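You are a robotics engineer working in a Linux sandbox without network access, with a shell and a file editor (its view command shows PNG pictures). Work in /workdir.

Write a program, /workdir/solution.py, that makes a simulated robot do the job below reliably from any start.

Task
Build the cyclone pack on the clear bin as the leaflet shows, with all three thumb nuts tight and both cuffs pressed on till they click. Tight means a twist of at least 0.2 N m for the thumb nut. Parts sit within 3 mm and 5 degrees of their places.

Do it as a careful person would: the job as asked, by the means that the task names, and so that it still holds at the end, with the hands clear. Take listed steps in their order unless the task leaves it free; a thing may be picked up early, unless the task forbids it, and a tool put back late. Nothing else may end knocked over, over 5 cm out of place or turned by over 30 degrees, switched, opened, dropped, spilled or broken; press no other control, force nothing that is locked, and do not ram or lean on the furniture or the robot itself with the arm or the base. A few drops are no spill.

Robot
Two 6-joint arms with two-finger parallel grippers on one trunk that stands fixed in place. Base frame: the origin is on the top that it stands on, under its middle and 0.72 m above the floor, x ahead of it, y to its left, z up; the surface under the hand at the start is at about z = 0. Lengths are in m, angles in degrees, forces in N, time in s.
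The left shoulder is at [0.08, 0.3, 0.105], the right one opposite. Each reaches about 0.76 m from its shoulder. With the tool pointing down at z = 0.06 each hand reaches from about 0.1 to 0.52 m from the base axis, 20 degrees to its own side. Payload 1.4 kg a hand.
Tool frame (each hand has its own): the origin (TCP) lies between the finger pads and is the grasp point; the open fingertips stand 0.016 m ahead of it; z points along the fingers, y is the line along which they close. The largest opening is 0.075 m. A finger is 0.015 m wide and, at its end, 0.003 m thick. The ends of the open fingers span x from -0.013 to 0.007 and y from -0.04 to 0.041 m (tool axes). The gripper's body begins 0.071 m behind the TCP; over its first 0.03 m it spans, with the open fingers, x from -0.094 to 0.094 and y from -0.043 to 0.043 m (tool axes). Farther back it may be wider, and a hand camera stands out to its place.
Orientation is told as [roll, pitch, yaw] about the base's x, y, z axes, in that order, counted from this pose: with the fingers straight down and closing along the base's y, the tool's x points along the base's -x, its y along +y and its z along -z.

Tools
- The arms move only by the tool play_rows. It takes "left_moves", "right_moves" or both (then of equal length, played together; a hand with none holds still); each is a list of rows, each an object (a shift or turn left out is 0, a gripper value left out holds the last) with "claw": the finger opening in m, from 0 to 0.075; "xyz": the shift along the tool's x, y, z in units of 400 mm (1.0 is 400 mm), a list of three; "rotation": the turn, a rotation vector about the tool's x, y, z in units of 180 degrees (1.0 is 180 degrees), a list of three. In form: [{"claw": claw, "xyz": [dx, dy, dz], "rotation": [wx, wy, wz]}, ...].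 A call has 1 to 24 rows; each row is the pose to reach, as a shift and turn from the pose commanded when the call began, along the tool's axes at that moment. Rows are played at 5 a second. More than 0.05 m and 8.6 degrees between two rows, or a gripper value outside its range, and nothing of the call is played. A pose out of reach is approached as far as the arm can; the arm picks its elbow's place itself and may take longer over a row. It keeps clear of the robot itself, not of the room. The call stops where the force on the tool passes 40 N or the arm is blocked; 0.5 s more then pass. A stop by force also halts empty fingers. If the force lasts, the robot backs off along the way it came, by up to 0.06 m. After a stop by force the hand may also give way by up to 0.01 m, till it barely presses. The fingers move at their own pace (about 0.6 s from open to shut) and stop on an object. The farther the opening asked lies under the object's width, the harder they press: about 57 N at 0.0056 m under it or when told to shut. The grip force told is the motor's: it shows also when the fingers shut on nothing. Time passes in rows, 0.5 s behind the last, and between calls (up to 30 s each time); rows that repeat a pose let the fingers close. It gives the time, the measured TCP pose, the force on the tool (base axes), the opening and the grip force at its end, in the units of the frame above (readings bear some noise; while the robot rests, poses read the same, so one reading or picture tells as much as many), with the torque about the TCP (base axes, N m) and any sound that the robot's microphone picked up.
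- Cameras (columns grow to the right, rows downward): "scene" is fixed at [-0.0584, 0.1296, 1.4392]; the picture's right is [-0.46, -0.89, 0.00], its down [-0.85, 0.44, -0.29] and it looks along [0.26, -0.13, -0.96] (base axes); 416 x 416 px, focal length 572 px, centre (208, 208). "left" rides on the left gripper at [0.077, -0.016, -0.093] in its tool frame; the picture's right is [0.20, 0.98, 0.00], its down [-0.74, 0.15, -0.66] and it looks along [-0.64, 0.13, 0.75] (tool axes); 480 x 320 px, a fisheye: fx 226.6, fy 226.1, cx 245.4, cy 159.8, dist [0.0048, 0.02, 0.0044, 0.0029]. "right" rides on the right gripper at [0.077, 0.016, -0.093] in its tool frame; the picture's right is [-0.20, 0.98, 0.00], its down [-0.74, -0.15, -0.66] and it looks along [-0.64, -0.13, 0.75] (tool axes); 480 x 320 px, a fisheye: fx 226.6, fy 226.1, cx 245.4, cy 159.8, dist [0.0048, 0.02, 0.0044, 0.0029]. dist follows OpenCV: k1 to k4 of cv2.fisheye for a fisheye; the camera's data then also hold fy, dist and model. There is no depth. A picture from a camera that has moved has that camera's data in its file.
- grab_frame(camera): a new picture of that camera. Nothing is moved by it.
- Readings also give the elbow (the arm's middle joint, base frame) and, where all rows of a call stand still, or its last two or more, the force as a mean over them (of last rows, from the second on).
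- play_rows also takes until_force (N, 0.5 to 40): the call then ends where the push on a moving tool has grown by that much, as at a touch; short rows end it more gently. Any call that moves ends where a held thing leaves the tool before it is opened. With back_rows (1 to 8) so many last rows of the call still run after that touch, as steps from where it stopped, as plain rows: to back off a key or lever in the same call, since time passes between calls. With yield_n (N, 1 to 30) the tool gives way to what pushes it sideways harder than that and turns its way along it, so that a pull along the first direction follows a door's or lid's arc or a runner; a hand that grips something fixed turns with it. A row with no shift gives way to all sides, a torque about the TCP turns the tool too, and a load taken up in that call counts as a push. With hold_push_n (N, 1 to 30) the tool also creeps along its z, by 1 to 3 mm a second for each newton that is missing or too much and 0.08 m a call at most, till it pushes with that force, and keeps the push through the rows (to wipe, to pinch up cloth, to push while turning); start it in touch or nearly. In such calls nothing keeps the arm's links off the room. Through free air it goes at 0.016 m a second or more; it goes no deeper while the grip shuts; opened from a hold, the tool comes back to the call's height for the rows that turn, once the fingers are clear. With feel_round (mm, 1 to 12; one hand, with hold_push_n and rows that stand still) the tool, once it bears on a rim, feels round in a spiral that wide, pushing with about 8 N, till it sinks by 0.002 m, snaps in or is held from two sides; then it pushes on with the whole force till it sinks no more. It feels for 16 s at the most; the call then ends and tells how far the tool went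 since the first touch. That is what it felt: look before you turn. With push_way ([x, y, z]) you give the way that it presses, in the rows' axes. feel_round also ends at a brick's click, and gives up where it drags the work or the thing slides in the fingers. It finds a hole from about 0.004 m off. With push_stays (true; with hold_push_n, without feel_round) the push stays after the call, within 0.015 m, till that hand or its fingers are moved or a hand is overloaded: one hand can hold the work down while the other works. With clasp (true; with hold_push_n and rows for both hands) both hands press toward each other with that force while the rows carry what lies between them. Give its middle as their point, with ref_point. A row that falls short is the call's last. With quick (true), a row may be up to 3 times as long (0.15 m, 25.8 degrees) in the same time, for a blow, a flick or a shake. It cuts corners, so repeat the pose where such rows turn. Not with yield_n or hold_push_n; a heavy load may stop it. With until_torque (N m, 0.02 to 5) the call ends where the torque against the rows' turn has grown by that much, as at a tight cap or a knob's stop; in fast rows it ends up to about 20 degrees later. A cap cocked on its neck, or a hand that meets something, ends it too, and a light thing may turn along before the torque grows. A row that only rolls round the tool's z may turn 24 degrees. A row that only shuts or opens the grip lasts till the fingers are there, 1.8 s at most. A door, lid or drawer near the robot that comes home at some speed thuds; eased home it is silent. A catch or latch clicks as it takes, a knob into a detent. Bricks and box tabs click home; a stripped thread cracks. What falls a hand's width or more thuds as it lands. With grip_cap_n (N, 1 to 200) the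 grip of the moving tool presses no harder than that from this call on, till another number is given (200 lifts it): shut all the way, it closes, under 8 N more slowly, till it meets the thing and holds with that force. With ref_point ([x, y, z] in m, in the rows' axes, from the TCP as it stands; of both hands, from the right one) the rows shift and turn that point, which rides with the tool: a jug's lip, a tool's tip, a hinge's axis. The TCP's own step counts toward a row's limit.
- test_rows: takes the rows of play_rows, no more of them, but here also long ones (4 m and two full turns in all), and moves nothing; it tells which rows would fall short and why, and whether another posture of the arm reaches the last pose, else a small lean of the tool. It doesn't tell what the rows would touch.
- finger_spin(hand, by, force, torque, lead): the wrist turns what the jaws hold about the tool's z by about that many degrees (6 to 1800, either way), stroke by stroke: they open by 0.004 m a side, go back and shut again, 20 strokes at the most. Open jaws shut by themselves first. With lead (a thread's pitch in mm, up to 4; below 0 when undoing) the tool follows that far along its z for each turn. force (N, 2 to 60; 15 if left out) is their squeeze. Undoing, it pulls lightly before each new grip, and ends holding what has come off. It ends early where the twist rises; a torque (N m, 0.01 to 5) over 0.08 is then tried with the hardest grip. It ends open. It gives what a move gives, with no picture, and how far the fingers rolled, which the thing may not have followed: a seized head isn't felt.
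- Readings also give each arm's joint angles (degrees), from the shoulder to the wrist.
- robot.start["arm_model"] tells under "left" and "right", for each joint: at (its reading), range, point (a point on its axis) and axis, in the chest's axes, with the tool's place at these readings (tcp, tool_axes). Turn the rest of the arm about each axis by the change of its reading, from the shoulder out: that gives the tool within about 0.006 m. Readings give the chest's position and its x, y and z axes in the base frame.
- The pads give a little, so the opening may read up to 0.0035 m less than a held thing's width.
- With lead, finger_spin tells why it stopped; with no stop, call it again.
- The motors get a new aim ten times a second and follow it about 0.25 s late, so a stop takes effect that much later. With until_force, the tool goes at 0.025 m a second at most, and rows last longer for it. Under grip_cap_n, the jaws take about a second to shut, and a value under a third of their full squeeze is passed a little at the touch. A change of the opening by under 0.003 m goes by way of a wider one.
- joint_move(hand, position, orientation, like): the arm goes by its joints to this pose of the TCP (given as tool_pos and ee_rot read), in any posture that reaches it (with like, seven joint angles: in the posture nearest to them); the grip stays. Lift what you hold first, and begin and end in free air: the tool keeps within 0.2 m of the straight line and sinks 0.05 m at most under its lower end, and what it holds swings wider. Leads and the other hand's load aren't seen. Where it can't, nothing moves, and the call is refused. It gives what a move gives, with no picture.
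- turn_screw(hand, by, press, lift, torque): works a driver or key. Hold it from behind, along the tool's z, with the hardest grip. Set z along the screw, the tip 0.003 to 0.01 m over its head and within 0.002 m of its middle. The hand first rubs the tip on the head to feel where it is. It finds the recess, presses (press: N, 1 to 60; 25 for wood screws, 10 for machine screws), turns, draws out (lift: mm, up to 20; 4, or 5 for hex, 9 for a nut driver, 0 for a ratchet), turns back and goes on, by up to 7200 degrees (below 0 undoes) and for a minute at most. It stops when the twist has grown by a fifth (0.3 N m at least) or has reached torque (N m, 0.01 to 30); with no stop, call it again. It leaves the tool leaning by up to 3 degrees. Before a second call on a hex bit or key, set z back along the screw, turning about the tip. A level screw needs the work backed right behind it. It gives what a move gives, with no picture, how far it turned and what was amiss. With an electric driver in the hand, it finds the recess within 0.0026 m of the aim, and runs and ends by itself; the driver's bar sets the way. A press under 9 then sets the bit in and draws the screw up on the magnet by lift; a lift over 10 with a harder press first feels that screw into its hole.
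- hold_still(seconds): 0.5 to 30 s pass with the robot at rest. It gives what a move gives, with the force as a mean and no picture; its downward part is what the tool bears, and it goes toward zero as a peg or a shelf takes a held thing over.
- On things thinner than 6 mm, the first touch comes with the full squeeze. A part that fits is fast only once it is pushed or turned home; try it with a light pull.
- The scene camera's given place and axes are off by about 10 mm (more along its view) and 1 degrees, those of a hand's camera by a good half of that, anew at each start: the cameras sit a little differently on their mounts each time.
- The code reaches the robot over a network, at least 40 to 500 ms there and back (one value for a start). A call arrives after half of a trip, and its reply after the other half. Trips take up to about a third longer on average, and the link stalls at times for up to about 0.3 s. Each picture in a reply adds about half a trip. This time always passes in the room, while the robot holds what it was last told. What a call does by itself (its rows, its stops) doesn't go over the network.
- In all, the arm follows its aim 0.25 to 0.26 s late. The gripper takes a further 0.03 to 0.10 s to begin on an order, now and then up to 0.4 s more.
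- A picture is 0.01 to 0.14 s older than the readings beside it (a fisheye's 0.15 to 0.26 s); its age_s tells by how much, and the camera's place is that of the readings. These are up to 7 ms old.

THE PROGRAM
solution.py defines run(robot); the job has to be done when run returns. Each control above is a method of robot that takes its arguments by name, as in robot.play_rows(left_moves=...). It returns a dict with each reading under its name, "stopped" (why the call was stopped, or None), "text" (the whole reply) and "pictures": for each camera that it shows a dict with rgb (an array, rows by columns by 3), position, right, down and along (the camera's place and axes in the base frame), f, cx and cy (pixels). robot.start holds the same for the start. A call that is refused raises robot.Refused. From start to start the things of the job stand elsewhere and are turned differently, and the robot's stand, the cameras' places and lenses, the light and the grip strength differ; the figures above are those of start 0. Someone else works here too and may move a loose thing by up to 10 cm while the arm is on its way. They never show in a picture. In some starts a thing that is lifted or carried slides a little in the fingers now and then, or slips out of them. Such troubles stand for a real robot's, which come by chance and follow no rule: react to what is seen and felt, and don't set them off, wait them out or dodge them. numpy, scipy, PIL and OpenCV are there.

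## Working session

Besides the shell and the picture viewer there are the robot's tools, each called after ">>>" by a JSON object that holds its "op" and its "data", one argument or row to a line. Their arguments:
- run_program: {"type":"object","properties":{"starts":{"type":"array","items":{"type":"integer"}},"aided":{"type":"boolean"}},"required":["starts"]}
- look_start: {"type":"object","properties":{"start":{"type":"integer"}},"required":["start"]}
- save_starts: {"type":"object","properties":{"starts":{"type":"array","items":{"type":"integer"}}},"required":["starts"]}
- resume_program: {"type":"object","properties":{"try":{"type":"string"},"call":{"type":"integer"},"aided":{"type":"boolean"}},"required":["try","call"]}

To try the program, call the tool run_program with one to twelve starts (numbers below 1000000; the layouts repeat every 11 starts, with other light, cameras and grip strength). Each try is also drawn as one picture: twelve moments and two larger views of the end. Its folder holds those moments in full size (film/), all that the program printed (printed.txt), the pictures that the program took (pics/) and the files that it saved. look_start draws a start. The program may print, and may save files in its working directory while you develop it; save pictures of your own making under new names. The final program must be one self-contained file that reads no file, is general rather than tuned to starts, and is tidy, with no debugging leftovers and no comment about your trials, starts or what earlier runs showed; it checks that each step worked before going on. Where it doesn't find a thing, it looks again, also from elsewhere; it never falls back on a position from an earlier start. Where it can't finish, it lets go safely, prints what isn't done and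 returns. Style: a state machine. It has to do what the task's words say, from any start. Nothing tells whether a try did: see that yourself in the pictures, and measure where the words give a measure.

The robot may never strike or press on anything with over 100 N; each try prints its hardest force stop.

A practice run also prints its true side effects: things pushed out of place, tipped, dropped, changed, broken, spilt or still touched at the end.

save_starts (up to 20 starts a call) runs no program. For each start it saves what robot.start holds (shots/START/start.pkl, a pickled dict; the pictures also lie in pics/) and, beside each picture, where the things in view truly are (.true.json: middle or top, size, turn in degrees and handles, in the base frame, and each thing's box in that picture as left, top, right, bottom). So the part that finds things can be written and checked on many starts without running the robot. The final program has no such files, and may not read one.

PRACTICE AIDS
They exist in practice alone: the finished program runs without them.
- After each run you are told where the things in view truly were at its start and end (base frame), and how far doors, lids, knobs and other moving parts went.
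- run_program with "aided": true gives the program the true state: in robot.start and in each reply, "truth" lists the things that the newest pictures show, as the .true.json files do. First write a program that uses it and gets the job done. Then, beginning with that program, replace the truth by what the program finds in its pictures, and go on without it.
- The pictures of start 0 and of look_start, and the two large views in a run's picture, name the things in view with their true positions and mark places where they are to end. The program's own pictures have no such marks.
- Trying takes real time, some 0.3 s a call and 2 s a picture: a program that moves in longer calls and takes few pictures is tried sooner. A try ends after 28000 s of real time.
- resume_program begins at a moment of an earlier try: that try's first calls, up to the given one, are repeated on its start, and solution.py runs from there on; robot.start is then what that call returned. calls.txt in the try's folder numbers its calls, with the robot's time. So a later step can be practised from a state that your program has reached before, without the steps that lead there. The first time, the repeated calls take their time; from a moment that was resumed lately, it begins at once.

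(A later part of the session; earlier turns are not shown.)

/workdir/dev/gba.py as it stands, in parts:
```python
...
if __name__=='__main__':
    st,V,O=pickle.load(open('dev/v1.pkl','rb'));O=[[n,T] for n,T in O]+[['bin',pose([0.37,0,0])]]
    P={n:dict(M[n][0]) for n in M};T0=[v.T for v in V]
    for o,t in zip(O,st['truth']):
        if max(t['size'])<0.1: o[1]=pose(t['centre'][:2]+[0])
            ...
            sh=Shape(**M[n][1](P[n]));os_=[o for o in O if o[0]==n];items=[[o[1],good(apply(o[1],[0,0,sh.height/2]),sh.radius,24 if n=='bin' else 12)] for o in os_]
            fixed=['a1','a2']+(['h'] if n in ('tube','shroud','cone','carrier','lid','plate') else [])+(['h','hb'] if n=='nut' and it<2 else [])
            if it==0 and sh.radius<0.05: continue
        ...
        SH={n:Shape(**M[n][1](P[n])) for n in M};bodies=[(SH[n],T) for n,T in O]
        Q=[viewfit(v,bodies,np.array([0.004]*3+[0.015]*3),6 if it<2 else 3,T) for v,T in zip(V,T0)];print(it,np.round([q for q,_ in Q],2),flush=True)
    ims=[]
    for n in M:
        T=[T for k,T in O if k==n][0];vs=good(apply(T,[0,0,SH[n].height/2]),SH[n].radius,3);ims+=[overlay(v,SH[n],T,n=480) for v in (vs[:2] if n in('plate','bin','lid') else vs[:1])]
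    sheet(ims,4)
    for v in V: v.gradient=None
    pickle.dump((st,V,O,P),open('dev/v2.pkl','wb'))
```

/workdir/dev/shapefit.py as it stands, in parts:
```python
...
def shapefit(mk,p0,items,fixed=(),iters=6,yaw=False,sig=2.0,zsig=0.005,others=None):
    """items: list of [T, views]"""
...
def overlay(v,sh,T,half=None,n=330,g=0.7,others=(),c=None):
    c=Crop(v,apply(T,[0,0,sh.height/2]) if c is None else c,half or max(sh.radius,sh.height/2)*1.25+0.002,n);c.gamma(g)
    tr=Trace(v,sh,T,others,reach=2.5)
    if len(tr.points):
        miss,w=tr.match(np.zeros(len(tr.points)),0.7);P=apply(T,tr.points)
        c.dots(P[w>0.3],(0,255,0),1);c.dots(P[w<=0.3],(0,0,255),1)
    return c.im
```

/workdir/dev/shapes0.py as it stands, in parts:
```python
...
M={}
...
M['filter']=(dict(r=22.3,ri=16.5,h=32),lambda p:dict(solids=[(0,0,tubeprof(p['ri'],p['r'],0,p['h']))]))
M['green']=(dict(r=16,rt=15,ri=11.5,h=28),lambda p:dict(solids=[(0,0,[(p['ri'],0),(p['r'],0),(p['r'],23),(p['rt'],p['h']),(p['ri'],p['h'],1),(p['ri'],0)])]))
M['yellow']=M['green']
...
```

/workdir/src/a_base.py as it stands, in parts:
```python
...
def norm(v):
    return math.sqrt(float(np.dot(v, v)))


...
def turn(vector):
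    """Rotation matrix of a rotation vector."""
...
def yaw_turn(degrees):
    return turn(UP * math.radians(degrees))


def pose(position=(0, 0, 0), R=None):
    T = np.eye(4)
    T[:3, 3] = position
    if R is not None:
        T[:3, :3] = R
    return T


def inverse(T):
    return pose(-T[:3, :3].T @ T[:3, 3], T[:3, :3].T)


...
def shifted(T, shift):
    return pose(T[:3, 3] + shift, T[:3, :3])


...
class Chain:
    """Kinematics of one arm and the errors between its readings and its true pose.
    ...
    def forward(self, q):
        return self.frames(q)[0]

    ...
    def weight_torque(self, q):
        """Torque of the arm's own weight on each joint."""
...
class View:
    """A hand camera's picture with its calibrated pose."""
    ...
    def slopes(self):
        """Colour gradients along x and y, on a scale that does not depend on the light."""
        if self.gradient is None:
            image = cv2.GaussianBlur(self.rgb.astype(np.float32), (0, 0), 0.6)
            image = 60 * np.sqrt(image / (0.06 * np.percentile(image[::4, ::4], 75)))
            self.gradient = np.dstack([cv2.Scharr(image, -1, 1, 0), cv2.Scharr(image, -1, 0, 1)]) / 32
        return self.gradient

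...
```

View /workdir/v/a.png

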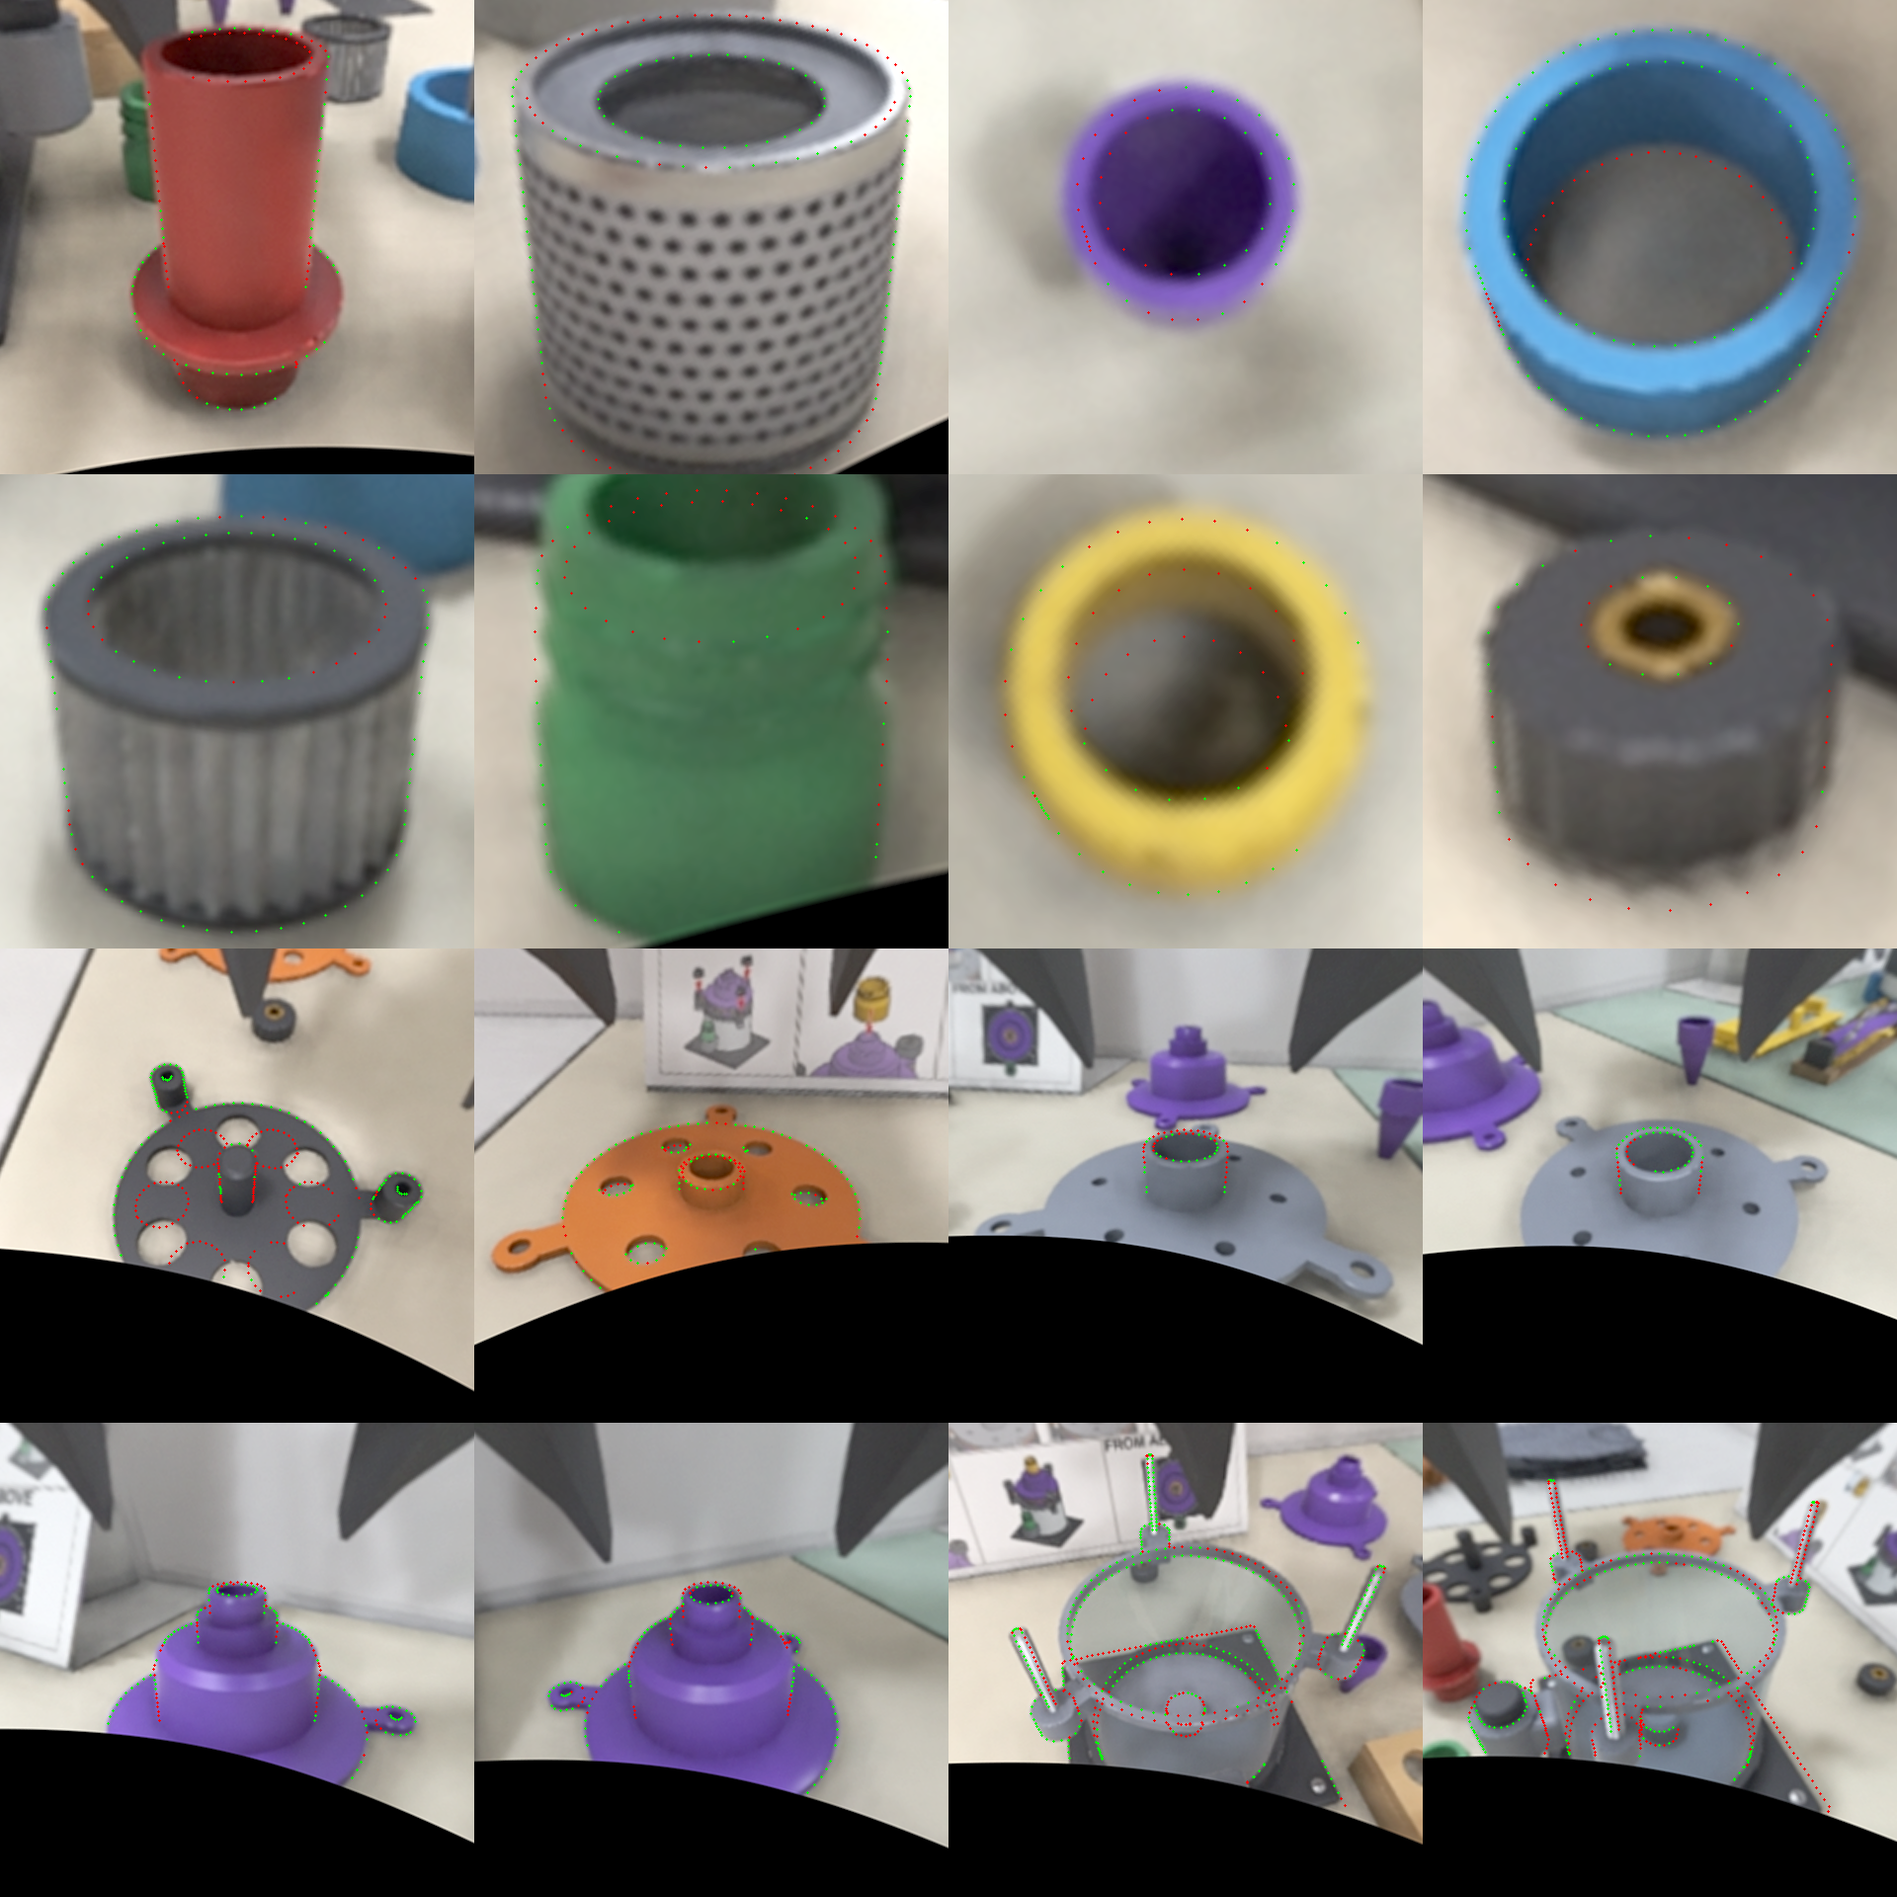

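```bash
cd /workdir; cat > dev/c8.py <<'EOF'
from gba import *
import dv
st,V,O,P=pickle.load(open('dev/v2.pkl','rb'))
def mk(g):
    def slopes(self):
        if self.gradient is None:
            im=cv2.GaussianBlur((self.rgb.astype(np.float32)/180)**g,(0,0),0.6)
            loc=cv2.GaussianBlur(im.mean(2),(0,0),4)+0.02
            self.gradient=np.dstack([cv2.Scharr(im,-1,1,0),cv2.Scharr(im,-1,0,1)])/32*(122/g*loc**(0.5/g-1))[...,None]
        return self.gradient
    View.slopes=slopes
for g in (0.5,1,1.5,2.2):
    mk(g)
    for v in V: v.gradient=None
    s=f'{g} '
    for n,k in (('cone','r'),('nut','r'),('tube','ru'),('sleeve','r'),('lid','R')):
        for lo,hi in ((0,0.24),(0.3,0.5)):
            items=[[T,[v for v in V if lo<norm(v.T[:3,3]-T[:3,3])<hi][:14]] for m,T in O if m==n]
            p,q=shapefit(M[n][1],P[n],items,iters=4,fixed=[x for x in P[n] if x!=k],zsig=1e-5);s+=f'{n} {p[k]:.2f} q{q:.2f} | '
    print(s)
EOF
python3 dev/c8.py
```

```text
0.5 cone 12.14 q0.56 | cone 11.52 q0.61 | nut 12.23 q0.43 | nut 11.50 q0.43 | tube 15.65 q0.47 | tube 14.97 q0.48 | sleeve 28.66 q0.59 | sleeve 28.42 q0.65 | lid 55.83 q0.42 | lid 55.43 q0.53 | 
1 cone 12.24 q0.55 | cone 11.72 q0.61 | nut 12.25 q0.43 | nut 11.65 q0.44 | tube 15.75 q0.47 | tube 15.22 q0.54 | sleeve 28.72 q0.59 | sleeve 28.57 q0.66 | lid 55.89 q0.40 | lid 55.67 q0.54 | 
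1.5 cone 12.32 q0.53 | cone 11.89 q0.60 | nut 12.28 q0.42 | nut 11.81 q0.44 | tube 15.81 q0.45 | tube 15.40 q0.56 | sleeve 28.76 q0.58 | sleeve 28.71 q0.66 | lid 55.95 q0.38 | lid 55.90 q0.53 | 
2.2 cone 12.39 q0.50 | cone 12.11 q0.57 | nut 12.34 q0.41 | nut 11.99 q0.44 | tube 15.86 q0.43 | tube 15.63 q0.56 | sleeve 28.83 q0.54 | sleeve 28.89 q0.66 | lid 56.07 q0.33 | lid 56.21 q0.50 | 
```

```bash
cd /workdir; python3 - <<'EOF'
s=open('src/a_base.py').read()
a=s.index('            image = cv2.GaussianBlur(self.rgb');b=s.index('        return self.gradient')
s=s[:a]+'''            light = cv2.GaussianBlur((self.rgb.astype(np.float32) / 180) ** 2.2, (0, 0), 0.6)
            around = cv2.blur(cv2.blur(light.mean(2), (15, 15)), (15, 15)) + 0.03
            self.gradient = np.dstack([cv2.Scharr(light, -1, 1, 0), cv2.Scharr(light, -1, 0, 1)])
            self.gradient *= (2.6 * around ** -0.8)[..., None]
'''+s[b:]
open('src/a_base.py','w').write(s)
s=open('dev/gba.py').read()
s=s.replace("""    st,V,O=pickle.load(open('dev/v1.pkl','rb'));O=[[n,T] for n,T in O]+[['bin',pose([0.37,0,0])]]
    P={n:dict(M[n][0]) for n in M};T0=[v.T for v in V]
""","""    st,V,O,P=pickle.load(open('dev/v2.pkl','rb'));T0=[v.T for v in V]
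    for n in ('gasket','plate','bin','green','yellow'): P[n]=dict(M[n][0])
    for n in ('carrier','gasket','plate','lid'): P[n].update(R=56,er=70,eo=8,eh=3.2)
    for n in ('carrier','gasket','plate'): P[n].update(ha=30,hr=38)
    P['carrier'].update(t=4,hh=11.3);P['gasket'].update(t=3,rp=12,ri=8);P['plate'].update(z0=12,z1=16,rp=16);P['lid'].update(zd=33)
    P['bin'].update(a=75,zb=6,ri=53,ro=56,rg=60,zg=17,rf=53,zf=13,rp=11.3,rb=16,rs=11,zi0=33,rl=8,rt=3);P['green'].update(h=38,r=16,rt=15);P['yellow'].update(r=16,rt=14,ri=11)
    for o in O:
        if o[0]=='gasket': o[1]=pose(o[1][:3,3],yaw_turn(0))
        if o[0]=='plate': o[1]=pose(o[1][:3,3],yaw_turn(0))
""").replace("fixed=['a1','a2']","fixed=['a1','a2','ha','rt' if n=='bin' else '']").replace("open('dev/v2.pkl','wb')","open('dev/v3.pkl','wb')").replace("print(it,np.round([q for q,_ in Q],2),flush=True)","print(it,np.mean([q for q,_ in Q]),flush=True)")
s=s.replace("ims+=[overlay(v,SH[n],T,n=480) for v in (vs[:2] if n in('plate','bin','lid') else vs[:1])]","ims+=[overlay(v,SH[n],T,n=400) for v in (vs[:3:2] if n in('plate','bin','green') else vs[:1] if n in ('carrier','gasket') else vs[1:2] if n in ('yellow','cone','nut','shroud') else [])]")
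open('dev/gba.py','w').write(s)
EOF
sed -i "s/(p\['r'\],23),(p\['rt'\]/(p['r'],p['h']-3),(p['rt']/" dev/shapes0.py; time python3 dev/gba.py
```

```text
0 0.4672545803738684
1 0.5005939443045951
2 0.5107060336877025
tube 0.56 {'rl': 15.73, 'zf0': 22.72, 'zf1': 25.88, 'rf': 23.89, 'ru': 15.9, 'ri': 13.05, 'h': 78} [array([242.8,  90.2,   0. ])] 0.0
shroud 0.46 {'r': 28.22, 'h': 52, 'ri': 16.64, 'zi': 49.3} [array([146.7, 116.4,  -0. ])] 0.0
cone 0.57 {'rt': 4.21, 'r1': 11.03, 'z1': 30.0, 'r': 12.42, 'h': 44, 'ri': 9.89} [array([ 373.3, -117.7,    0. ]), array([ 136.9, -221.7,   -0. ]), array([ 243.5, -339.6,   -0. ]), array([ 189.3, -209.4,    0. ]), array([ 236.7, -284.9,    0. ]), array([ 486.9, -353.6,    0. ])] 0.0
sleeve 0.63 {'r': 28.86, 'ri': 23.13, 'h': 31.05} [array([130.6,  12.9,   0. ])] 0.0
filter 0.54 {'r': 22.21, 'ri': 17.09, 'h': 31.9} [array([150.2, -78.3,   0. ])] 0.0
green 0.53 {'r': 16.27, 'rt': 14.42, 'ri': 10.96, 'h': 36.18} [array([248.9,  -1.9,  -0. ])] 1.5
yellow 0.51 {'r': 15.97, 'rt': 10.69, 'ri': 10.34, 'h': 28.46} [array([ 186.6, -298.9,   -0. ])] 1.5
nut 0.42 {'r': 12.45, 'h': 14.45, 'rb': 5.12, 'hb': 16.11} [array([334.2,  92.3,   0. ]), array([530. ,  -2.9,  -0. ])] 0.0
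carrier 0.66 {'er': 70.34, 'a1': 120, 'a2': 240, 'R': 56.28, 't': 5.11, 'hr': 38.11, 'ha': 30, 'hh': 10.58, 'eo': 8.4, 'eh': 3.19, 'e1': 19.04, 'rp': 7.55, 'h': 43} [array([255. , 253.8,   0. ])] 155.7
gasket 0.56 {'er': 70.18, 'a1': 120, 'a2': 240, 'R': 56.36, 't': 4.3, 'hr': 38.18, 'ha': 30, 'hh': 6.37, 'eo': 8.33, 'eh': 3.23, 'rp': 12.19, 'ri': 8.5, 'h': 15.45} [array([465.6, 256. ,   0. ])] -0.1
plate 0.47 {'er': 70.07, 'a1': 120, 'a2': 240, 'R': 56.1, 'z0': 16.0, 'z1': 15.72, 'hr': 38.02, 'ha': 30, 'hh': 3.34, 'eo': 8.19, 'eh': 3.41, 'rp': 16.24, 'ri': 13.04, 'h': 36} [array([ 405. , -244.9,    0. ])] 111.5
lid 0.54 {'er': 69.73, 'a1': 120, 'a2': 240, 'R': 56.2, 't': 4.38, 'eo': 8.49, 'eh': 2.9, 'rd': 33.35, 'zd': 33.67, 'rd2': 29.13, 'zd2': 38.66, 'rn': 16.4, 'zn': 49.84, 'rp': 10.41, 'ri': 8.53, 'h': 60} [array([ 581.9, -216.3,   -0. ])] 175.9
bin 0.44 {'er': 70.28, 'a1': 120, 'a2': 240, 'a': 75.38, 'zb': 4.98, 'ri': 52.94, 'ro': 57.04, 'zr0': 98.63, 'zr1': 104.08, 'zf': 11.49, 'rp': 11.41, 'zp': 26.52, 'rg': 61.16, 'zg': 22.16, 'rf': 56.15, 'xi': 81.28, 'zi0': 32.9, 'rb': 16.33, 'zi1': 62.12, 'rs': 11.41, 'zs': 70.73, 'zl': 92.47, 'rl': 8.39, 'rt': 3, 'zt': 144.33} [array([370.2,   0.2,   0. ])] -0.1
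3 0.5123475332441454
real	1m54.345s
user	1m52.833s
sys	0m1.285s
```

View /workdir/v/a.png

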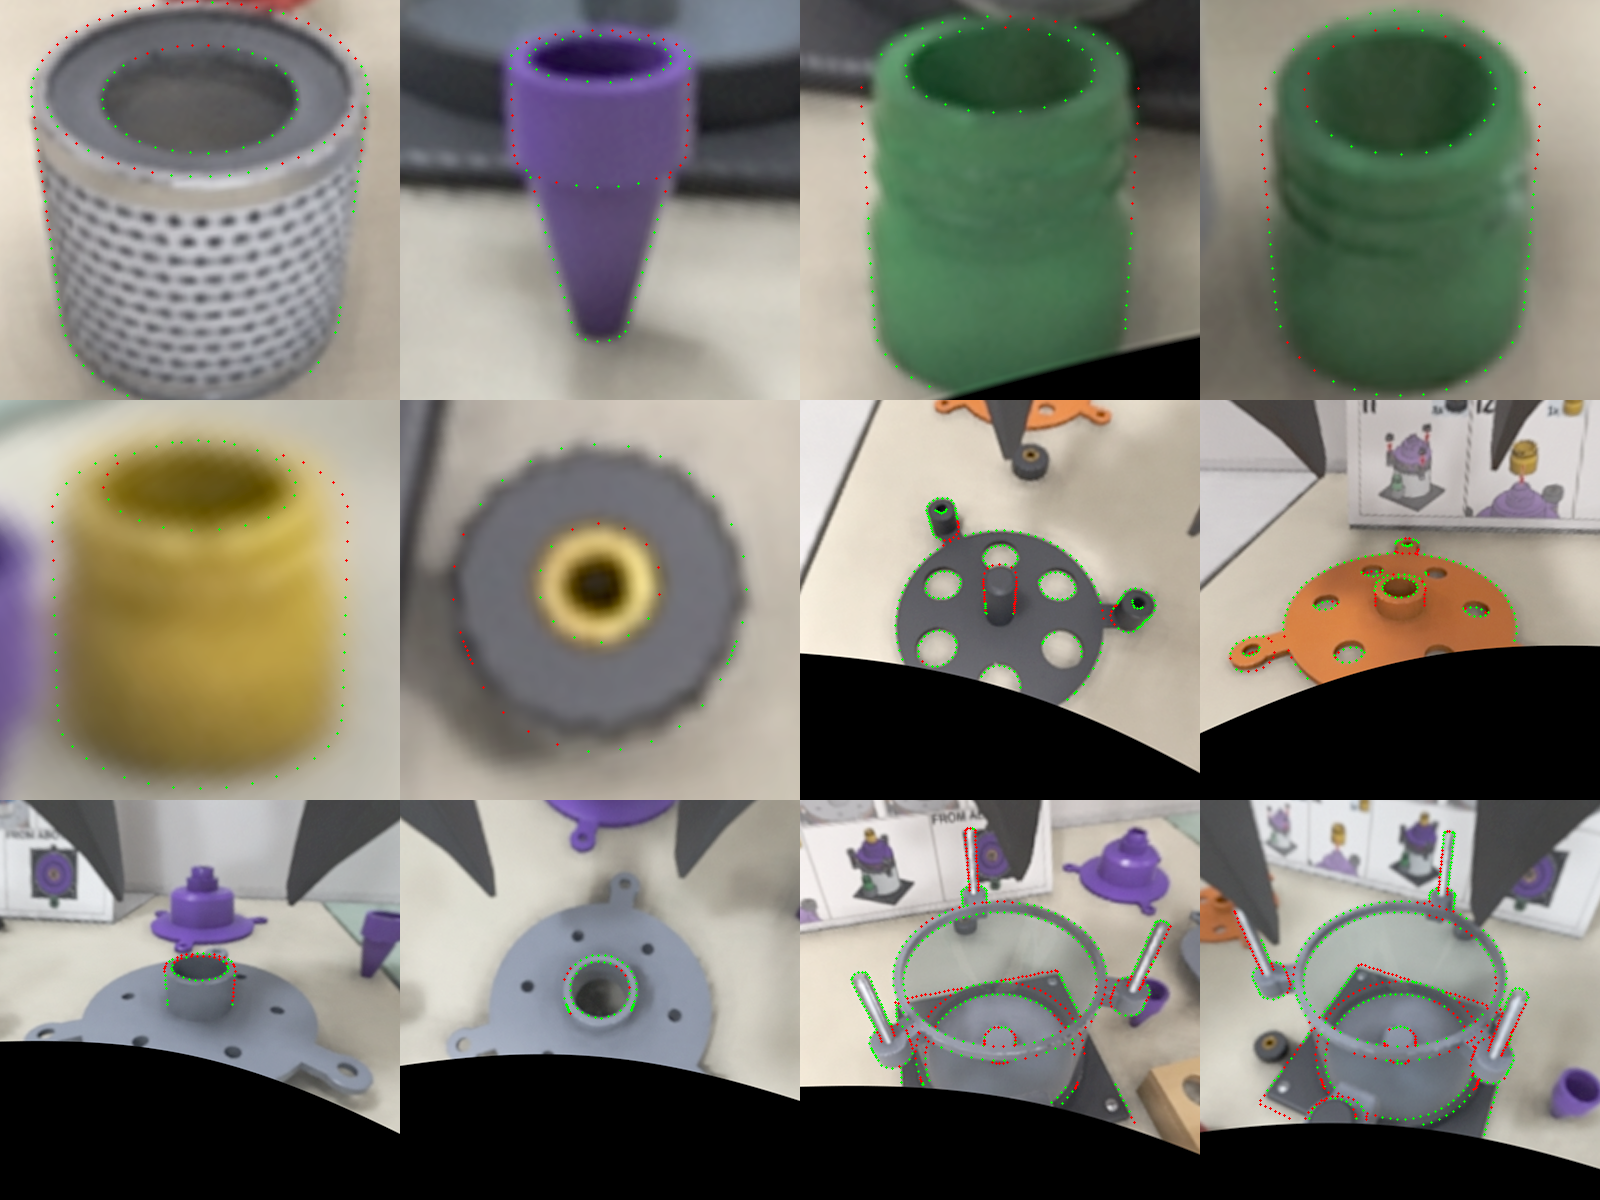

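```bash
cd /workdir; cat > dev/c9.py <<'EOF'
from dv import *
from scipy.optimize import least_squares
st,V,O,P=pickle.load(open('dev/v3.pkl','rb'))
import copy
for h in HANDS:
  W=[v for v in V if v.hand==h];c0=Chain(st['arm_model'][h],np.array(st['chest position']))
  tau=[c0.weight_torque(v.q) for v in W];fk=[inverse(c0.forward(v.q))@v.read for v in W]
  for name,use in [('off mount sag play',[0,0,0]),('+base',[1,0,0]),('+links',[0,1,0]),('+base links',[1,1,0]),('+base links axes',[1,1,1]),('+axes',[0,0,1])]:
    def f(x,full=False):
        c=copy.copy(c0);d=np.cumsum(x[30:48].reshape(6,3),0);c.points=c0.points+np.vstack([np.zeros(3),d[:5]]);c.tool=shifted(c0.tool,d[4])
        c.axes=np.array([turn(w)@a for w,a in zip(x[48:66].reshape(6,3),c0.axes)])
        B=pose(c0.points[0]+x[24:27],turn(x[27:30]))@pose(-c0.points[0]);Mo=pose(x[6:9],turn(x[9:12]))
        out=np.array([gap(B@c.forward(v.q+x[:6]+x[12:18]*t-x[18:24]*v.drift)@k@Mo,v.T) for v,t,k in zip(W,tau,fk)])
        if full: return out*[1e3,1e3,1e3,57.3,57.3,57.3]
        s=np.r_[[0.05]*6,[0.007]*3,[0.01]*3,[0.005]*6,[0.003]*6,[0.01*use[0]]*6,[0.002*use[1]]*18,[0.005*use[2]]*18]+1e-7
        return np.r_[(out/np.r_[[0.0005]*3,[0.002]*3]).ravel(),x/s]
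    x=least_squares(f,np.zeros(66),x_scale=0.01,method='lm').x;r=f(x,True)
    print(h,name,'rms',np.sqrt((r**2).mean(0)).round(2),'\n   off',np.degrees(x[:6]).round(2),'mount',(x[6:9]*1e3).round(1),np.degrees(x[9:12]).round(2),'sag',np.degrees(x[13:17]).round(2),'play',np.degrees(x[18:24]).round(2))
    if use[0]: print('   base',(x[24:27]*1e3).round(1),np.degrees(x[27:30]).round(2))
    if use[1]: print('   links',(x[30:45]*1e3).round(1))
    if use[2]: print('   axes',np.degrees(x[48:66]).round(2))
EOF
python3 dev/c9.py
```

```text
left off mount sag play rms [2.11 2.43 1.53 0.32 0.23 0.18] 
   off [ 0.46 -1.9   1.93 -1.81  0.62  5.46] mount [ -4.5   0.6 -17.1] [-0.67  1.24 -0.46] sag [ 0.09  0.02 -0.    0.26] play [0.07 0.11 0.19 0.06 0.04 0.04]
left +base rms [0.44 0.43 0.56 0.08 0.08 0.1 ] 
   off [ 0.    0.58  0.06 -1.48 -0.01  6.21] mount [ -2.  -1. -14.] [-0.47  0.49  0.1 ] sag [ 0.04 -0.03  0.33  0.41] play [ 0.1   0.01 -0.03 -0.02  0.07  0.02]
   base [-5.8  5.3  0.4] [-0.06 -1.12 -0.  ]
left +links rms [1.51 2.43 1.02 0.26 0.13 0.16] 
   off [-0.16 -0.67 -2.16 -0.74  0.63  5.18] mount [ -4.3   2.7 -17.4] [-0.5   0.88 -0.42] sag [ 0.05  0.39 -0.   -0.15] play [ 0.08  0.01  0.01 -0.    0.03  0.02]
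   links [-6.9 -0.6 -2.2  0.2 -0.7  0.1 -0.5 -0.7  0.1  0.3 -0.7 -6.5  0.4 -1.3  1.5]
left +base links rms [0.33 0.35 0.36 0.07 0.07 0.1 ] 
   off [ 0.01  0.09 -0.81 -1.26 -0.01  6.25] mount [ -1.9  -2.  -13.1] [-0.5   0.47  0.13] sag [0.06 0.18 0.15 0.46] play [0.11 0.02 0.03 0.02 0.05 0.03]
   base [-6.6  6.2 -0.3] [-0.04 -1.08 -0.  ]
   links [-0.8 -0.1 -0.   0.4 -0.1  0.6  1.8 -0.1  0.   0.6 -0.1 -0.5  0.6  0.2  0.7]
left +base links axes rms [0.31 0.34 0.34 0.07 0.07 0.08] 
   off [ 0.02 -0.14 -0.71 -1.25  0.22  6.23] mount [ -2.   -2.  -13.2] [-0.48  0.37  0.07] sag [0.07 0.16 0.17 0.4 ] play [0.11 0.02 0.02 0.02 0.06 0.03]
   base [-6.8  6.4 -0.1] [-0.14 -0.86 -0.  ]
   links [-0.7 -0.2 -0.   0.3 -0.2  0.6  1.8 -0.2  0.   0.6 -0.2 -0.6  0.6  0.2  0.7]
   axes [ 0.13 -0.21  0.   -0.22  0.    0.03 -0.07  0.   -0.03  0.11 -0.   -0.04  0.    0.07  0.01 -0.1  -0.02  0.  ]
left +axes rms [1.53 1.54 0.84 0.13 0.13 0.13] 
   off [-0.18 -1.79  3.24  0.2   0.23  5.83] mount [ -3.3  -2.  -11.7] [-2.01 -0.03 -0.81] sag [ 0.1  -0.49  0.62  0.88] play [ 0.05  0.05  0.05  0.05  0.11 -0.03]
   axes [-0.38 -1.43 -0.    0.11 -0.   -0.04  0.12 -0.    0.16  0.02 -0.    0.2  -0.01 -1.66  0.06 -0.64 -1.64  0.02]
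right off mount sag play rms [1.95 2.29 1.08 0.19 0.17 0.1 ] 
   off [-1.38  0.82 -1.39  2.33 -1.78  0.09] mount [-4.6  3.7  1.5] [-0.12  0.17  0.24] sag [-0.02  0.09  0.49  0.92] play [ 0.04 -0.02 -0.03 -0.08  0.02 -0.02]
right +base rms [0.31 0.32 0.37 0.05 0.08 0.07] 
   off [-0.53 -0.33  0.13  2.22 -2.13  0.89] mount [-3.5  4.9  0.1] [-0.12 -0.13  0.01] sag [ 0.06 -0.03  0.46  0.76] play [ 0.1   0.   -0.05 -0.03  0.06  0.01]
   base [ 8.7 -3.4 -2.5] [-0.05 -0.46 -0.02]
right +links rms [1.48 1.69 0.43 0.1  0.13 0.09] 
   off [-0.67 -0.15 -4.16  3.55 -1.84  0.7 ] mount [-4.6  4.5  1.1] [-0.18 -0.08  0.05] sag [-0.01  0.65 -0.06  0.91] play [ 0.06  0.03  0.04 -0.08  0.    0.  ]
   links [  0.2  -1.2 -10.7   2.8  -1.2   4.8   0.6  -1.2   0.9   1.2  -1.2  -2.    1.2   0.2  -0.2]
right +base links rms [0.23 0.29 0.18 0.05 0.06 0.07] 
   off [-0.56 -0.65 -0.54  2.3  -2.11  0.84] mount [-3.5  4.7  0.3] [-0.14 -0.13  0.03] sag [0.07 0.16 0.34 0.79] play [ 0.1   0.02 -0.01 -0.    0.06  0.02]
   base [ 8.3 -3.8 -2.6] [-0.05 -0.41 -0.02]
   links [-0.9  0.1 -0.1  0.2  0.1  0.4  1.1  0.1  0.4  0.6  0.1 -1.2  0.6  0.2  0.2]
right +base links axes rms [0.23 0.26 0.18 0.05 0.06 0.05] 
   off [-0.55 -0.73 -0.57  2.29 -2.01  0.85] mount [-3.5  4.7  0.3] [-0.12 -0.1   0.05] sag [0.07 0.16 0.33 0.71] play [ 0.11  0.02 -0.01 -0.    0.07  0.01]
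   base [ 8.2 -4.  -2.6] [ 0.03 -0.36 -0.02]
   links [-0.9  0.2 -0.1  0.2  0.2  0.4  1.2  0.2  0.4  0.5  0.2 -1.2  0.6  0.1  0.2]
   axes [-0.13 -0.07 -0.    0.09  0.   -0.06  0.11  0.    0.03 -0.07 -0.   -0.04  0.    0.05  0.04  0.05  0.   -0.  ]
right +axes rms [1.82 2.02 0.89 0.12 0.15 0.11] 
   off [-1.38  0.56 -2.04  1.54 -1.91 -0.01] mount [-4.8  3.5 -0.1] [ 0.65 -0.24 -0.16] sag [-0.02  0.27  0.33  0.84] play [ 0.08  0.    0.   -0.09  0.02 -0.02]
   axes [ 0.08  0.04  0.    0.42  0.    0.48  0.22  0.    0.68 -0.07 -0.    0.9   0.01  0.9   0.48 -0.18  0.83  0.01]
```

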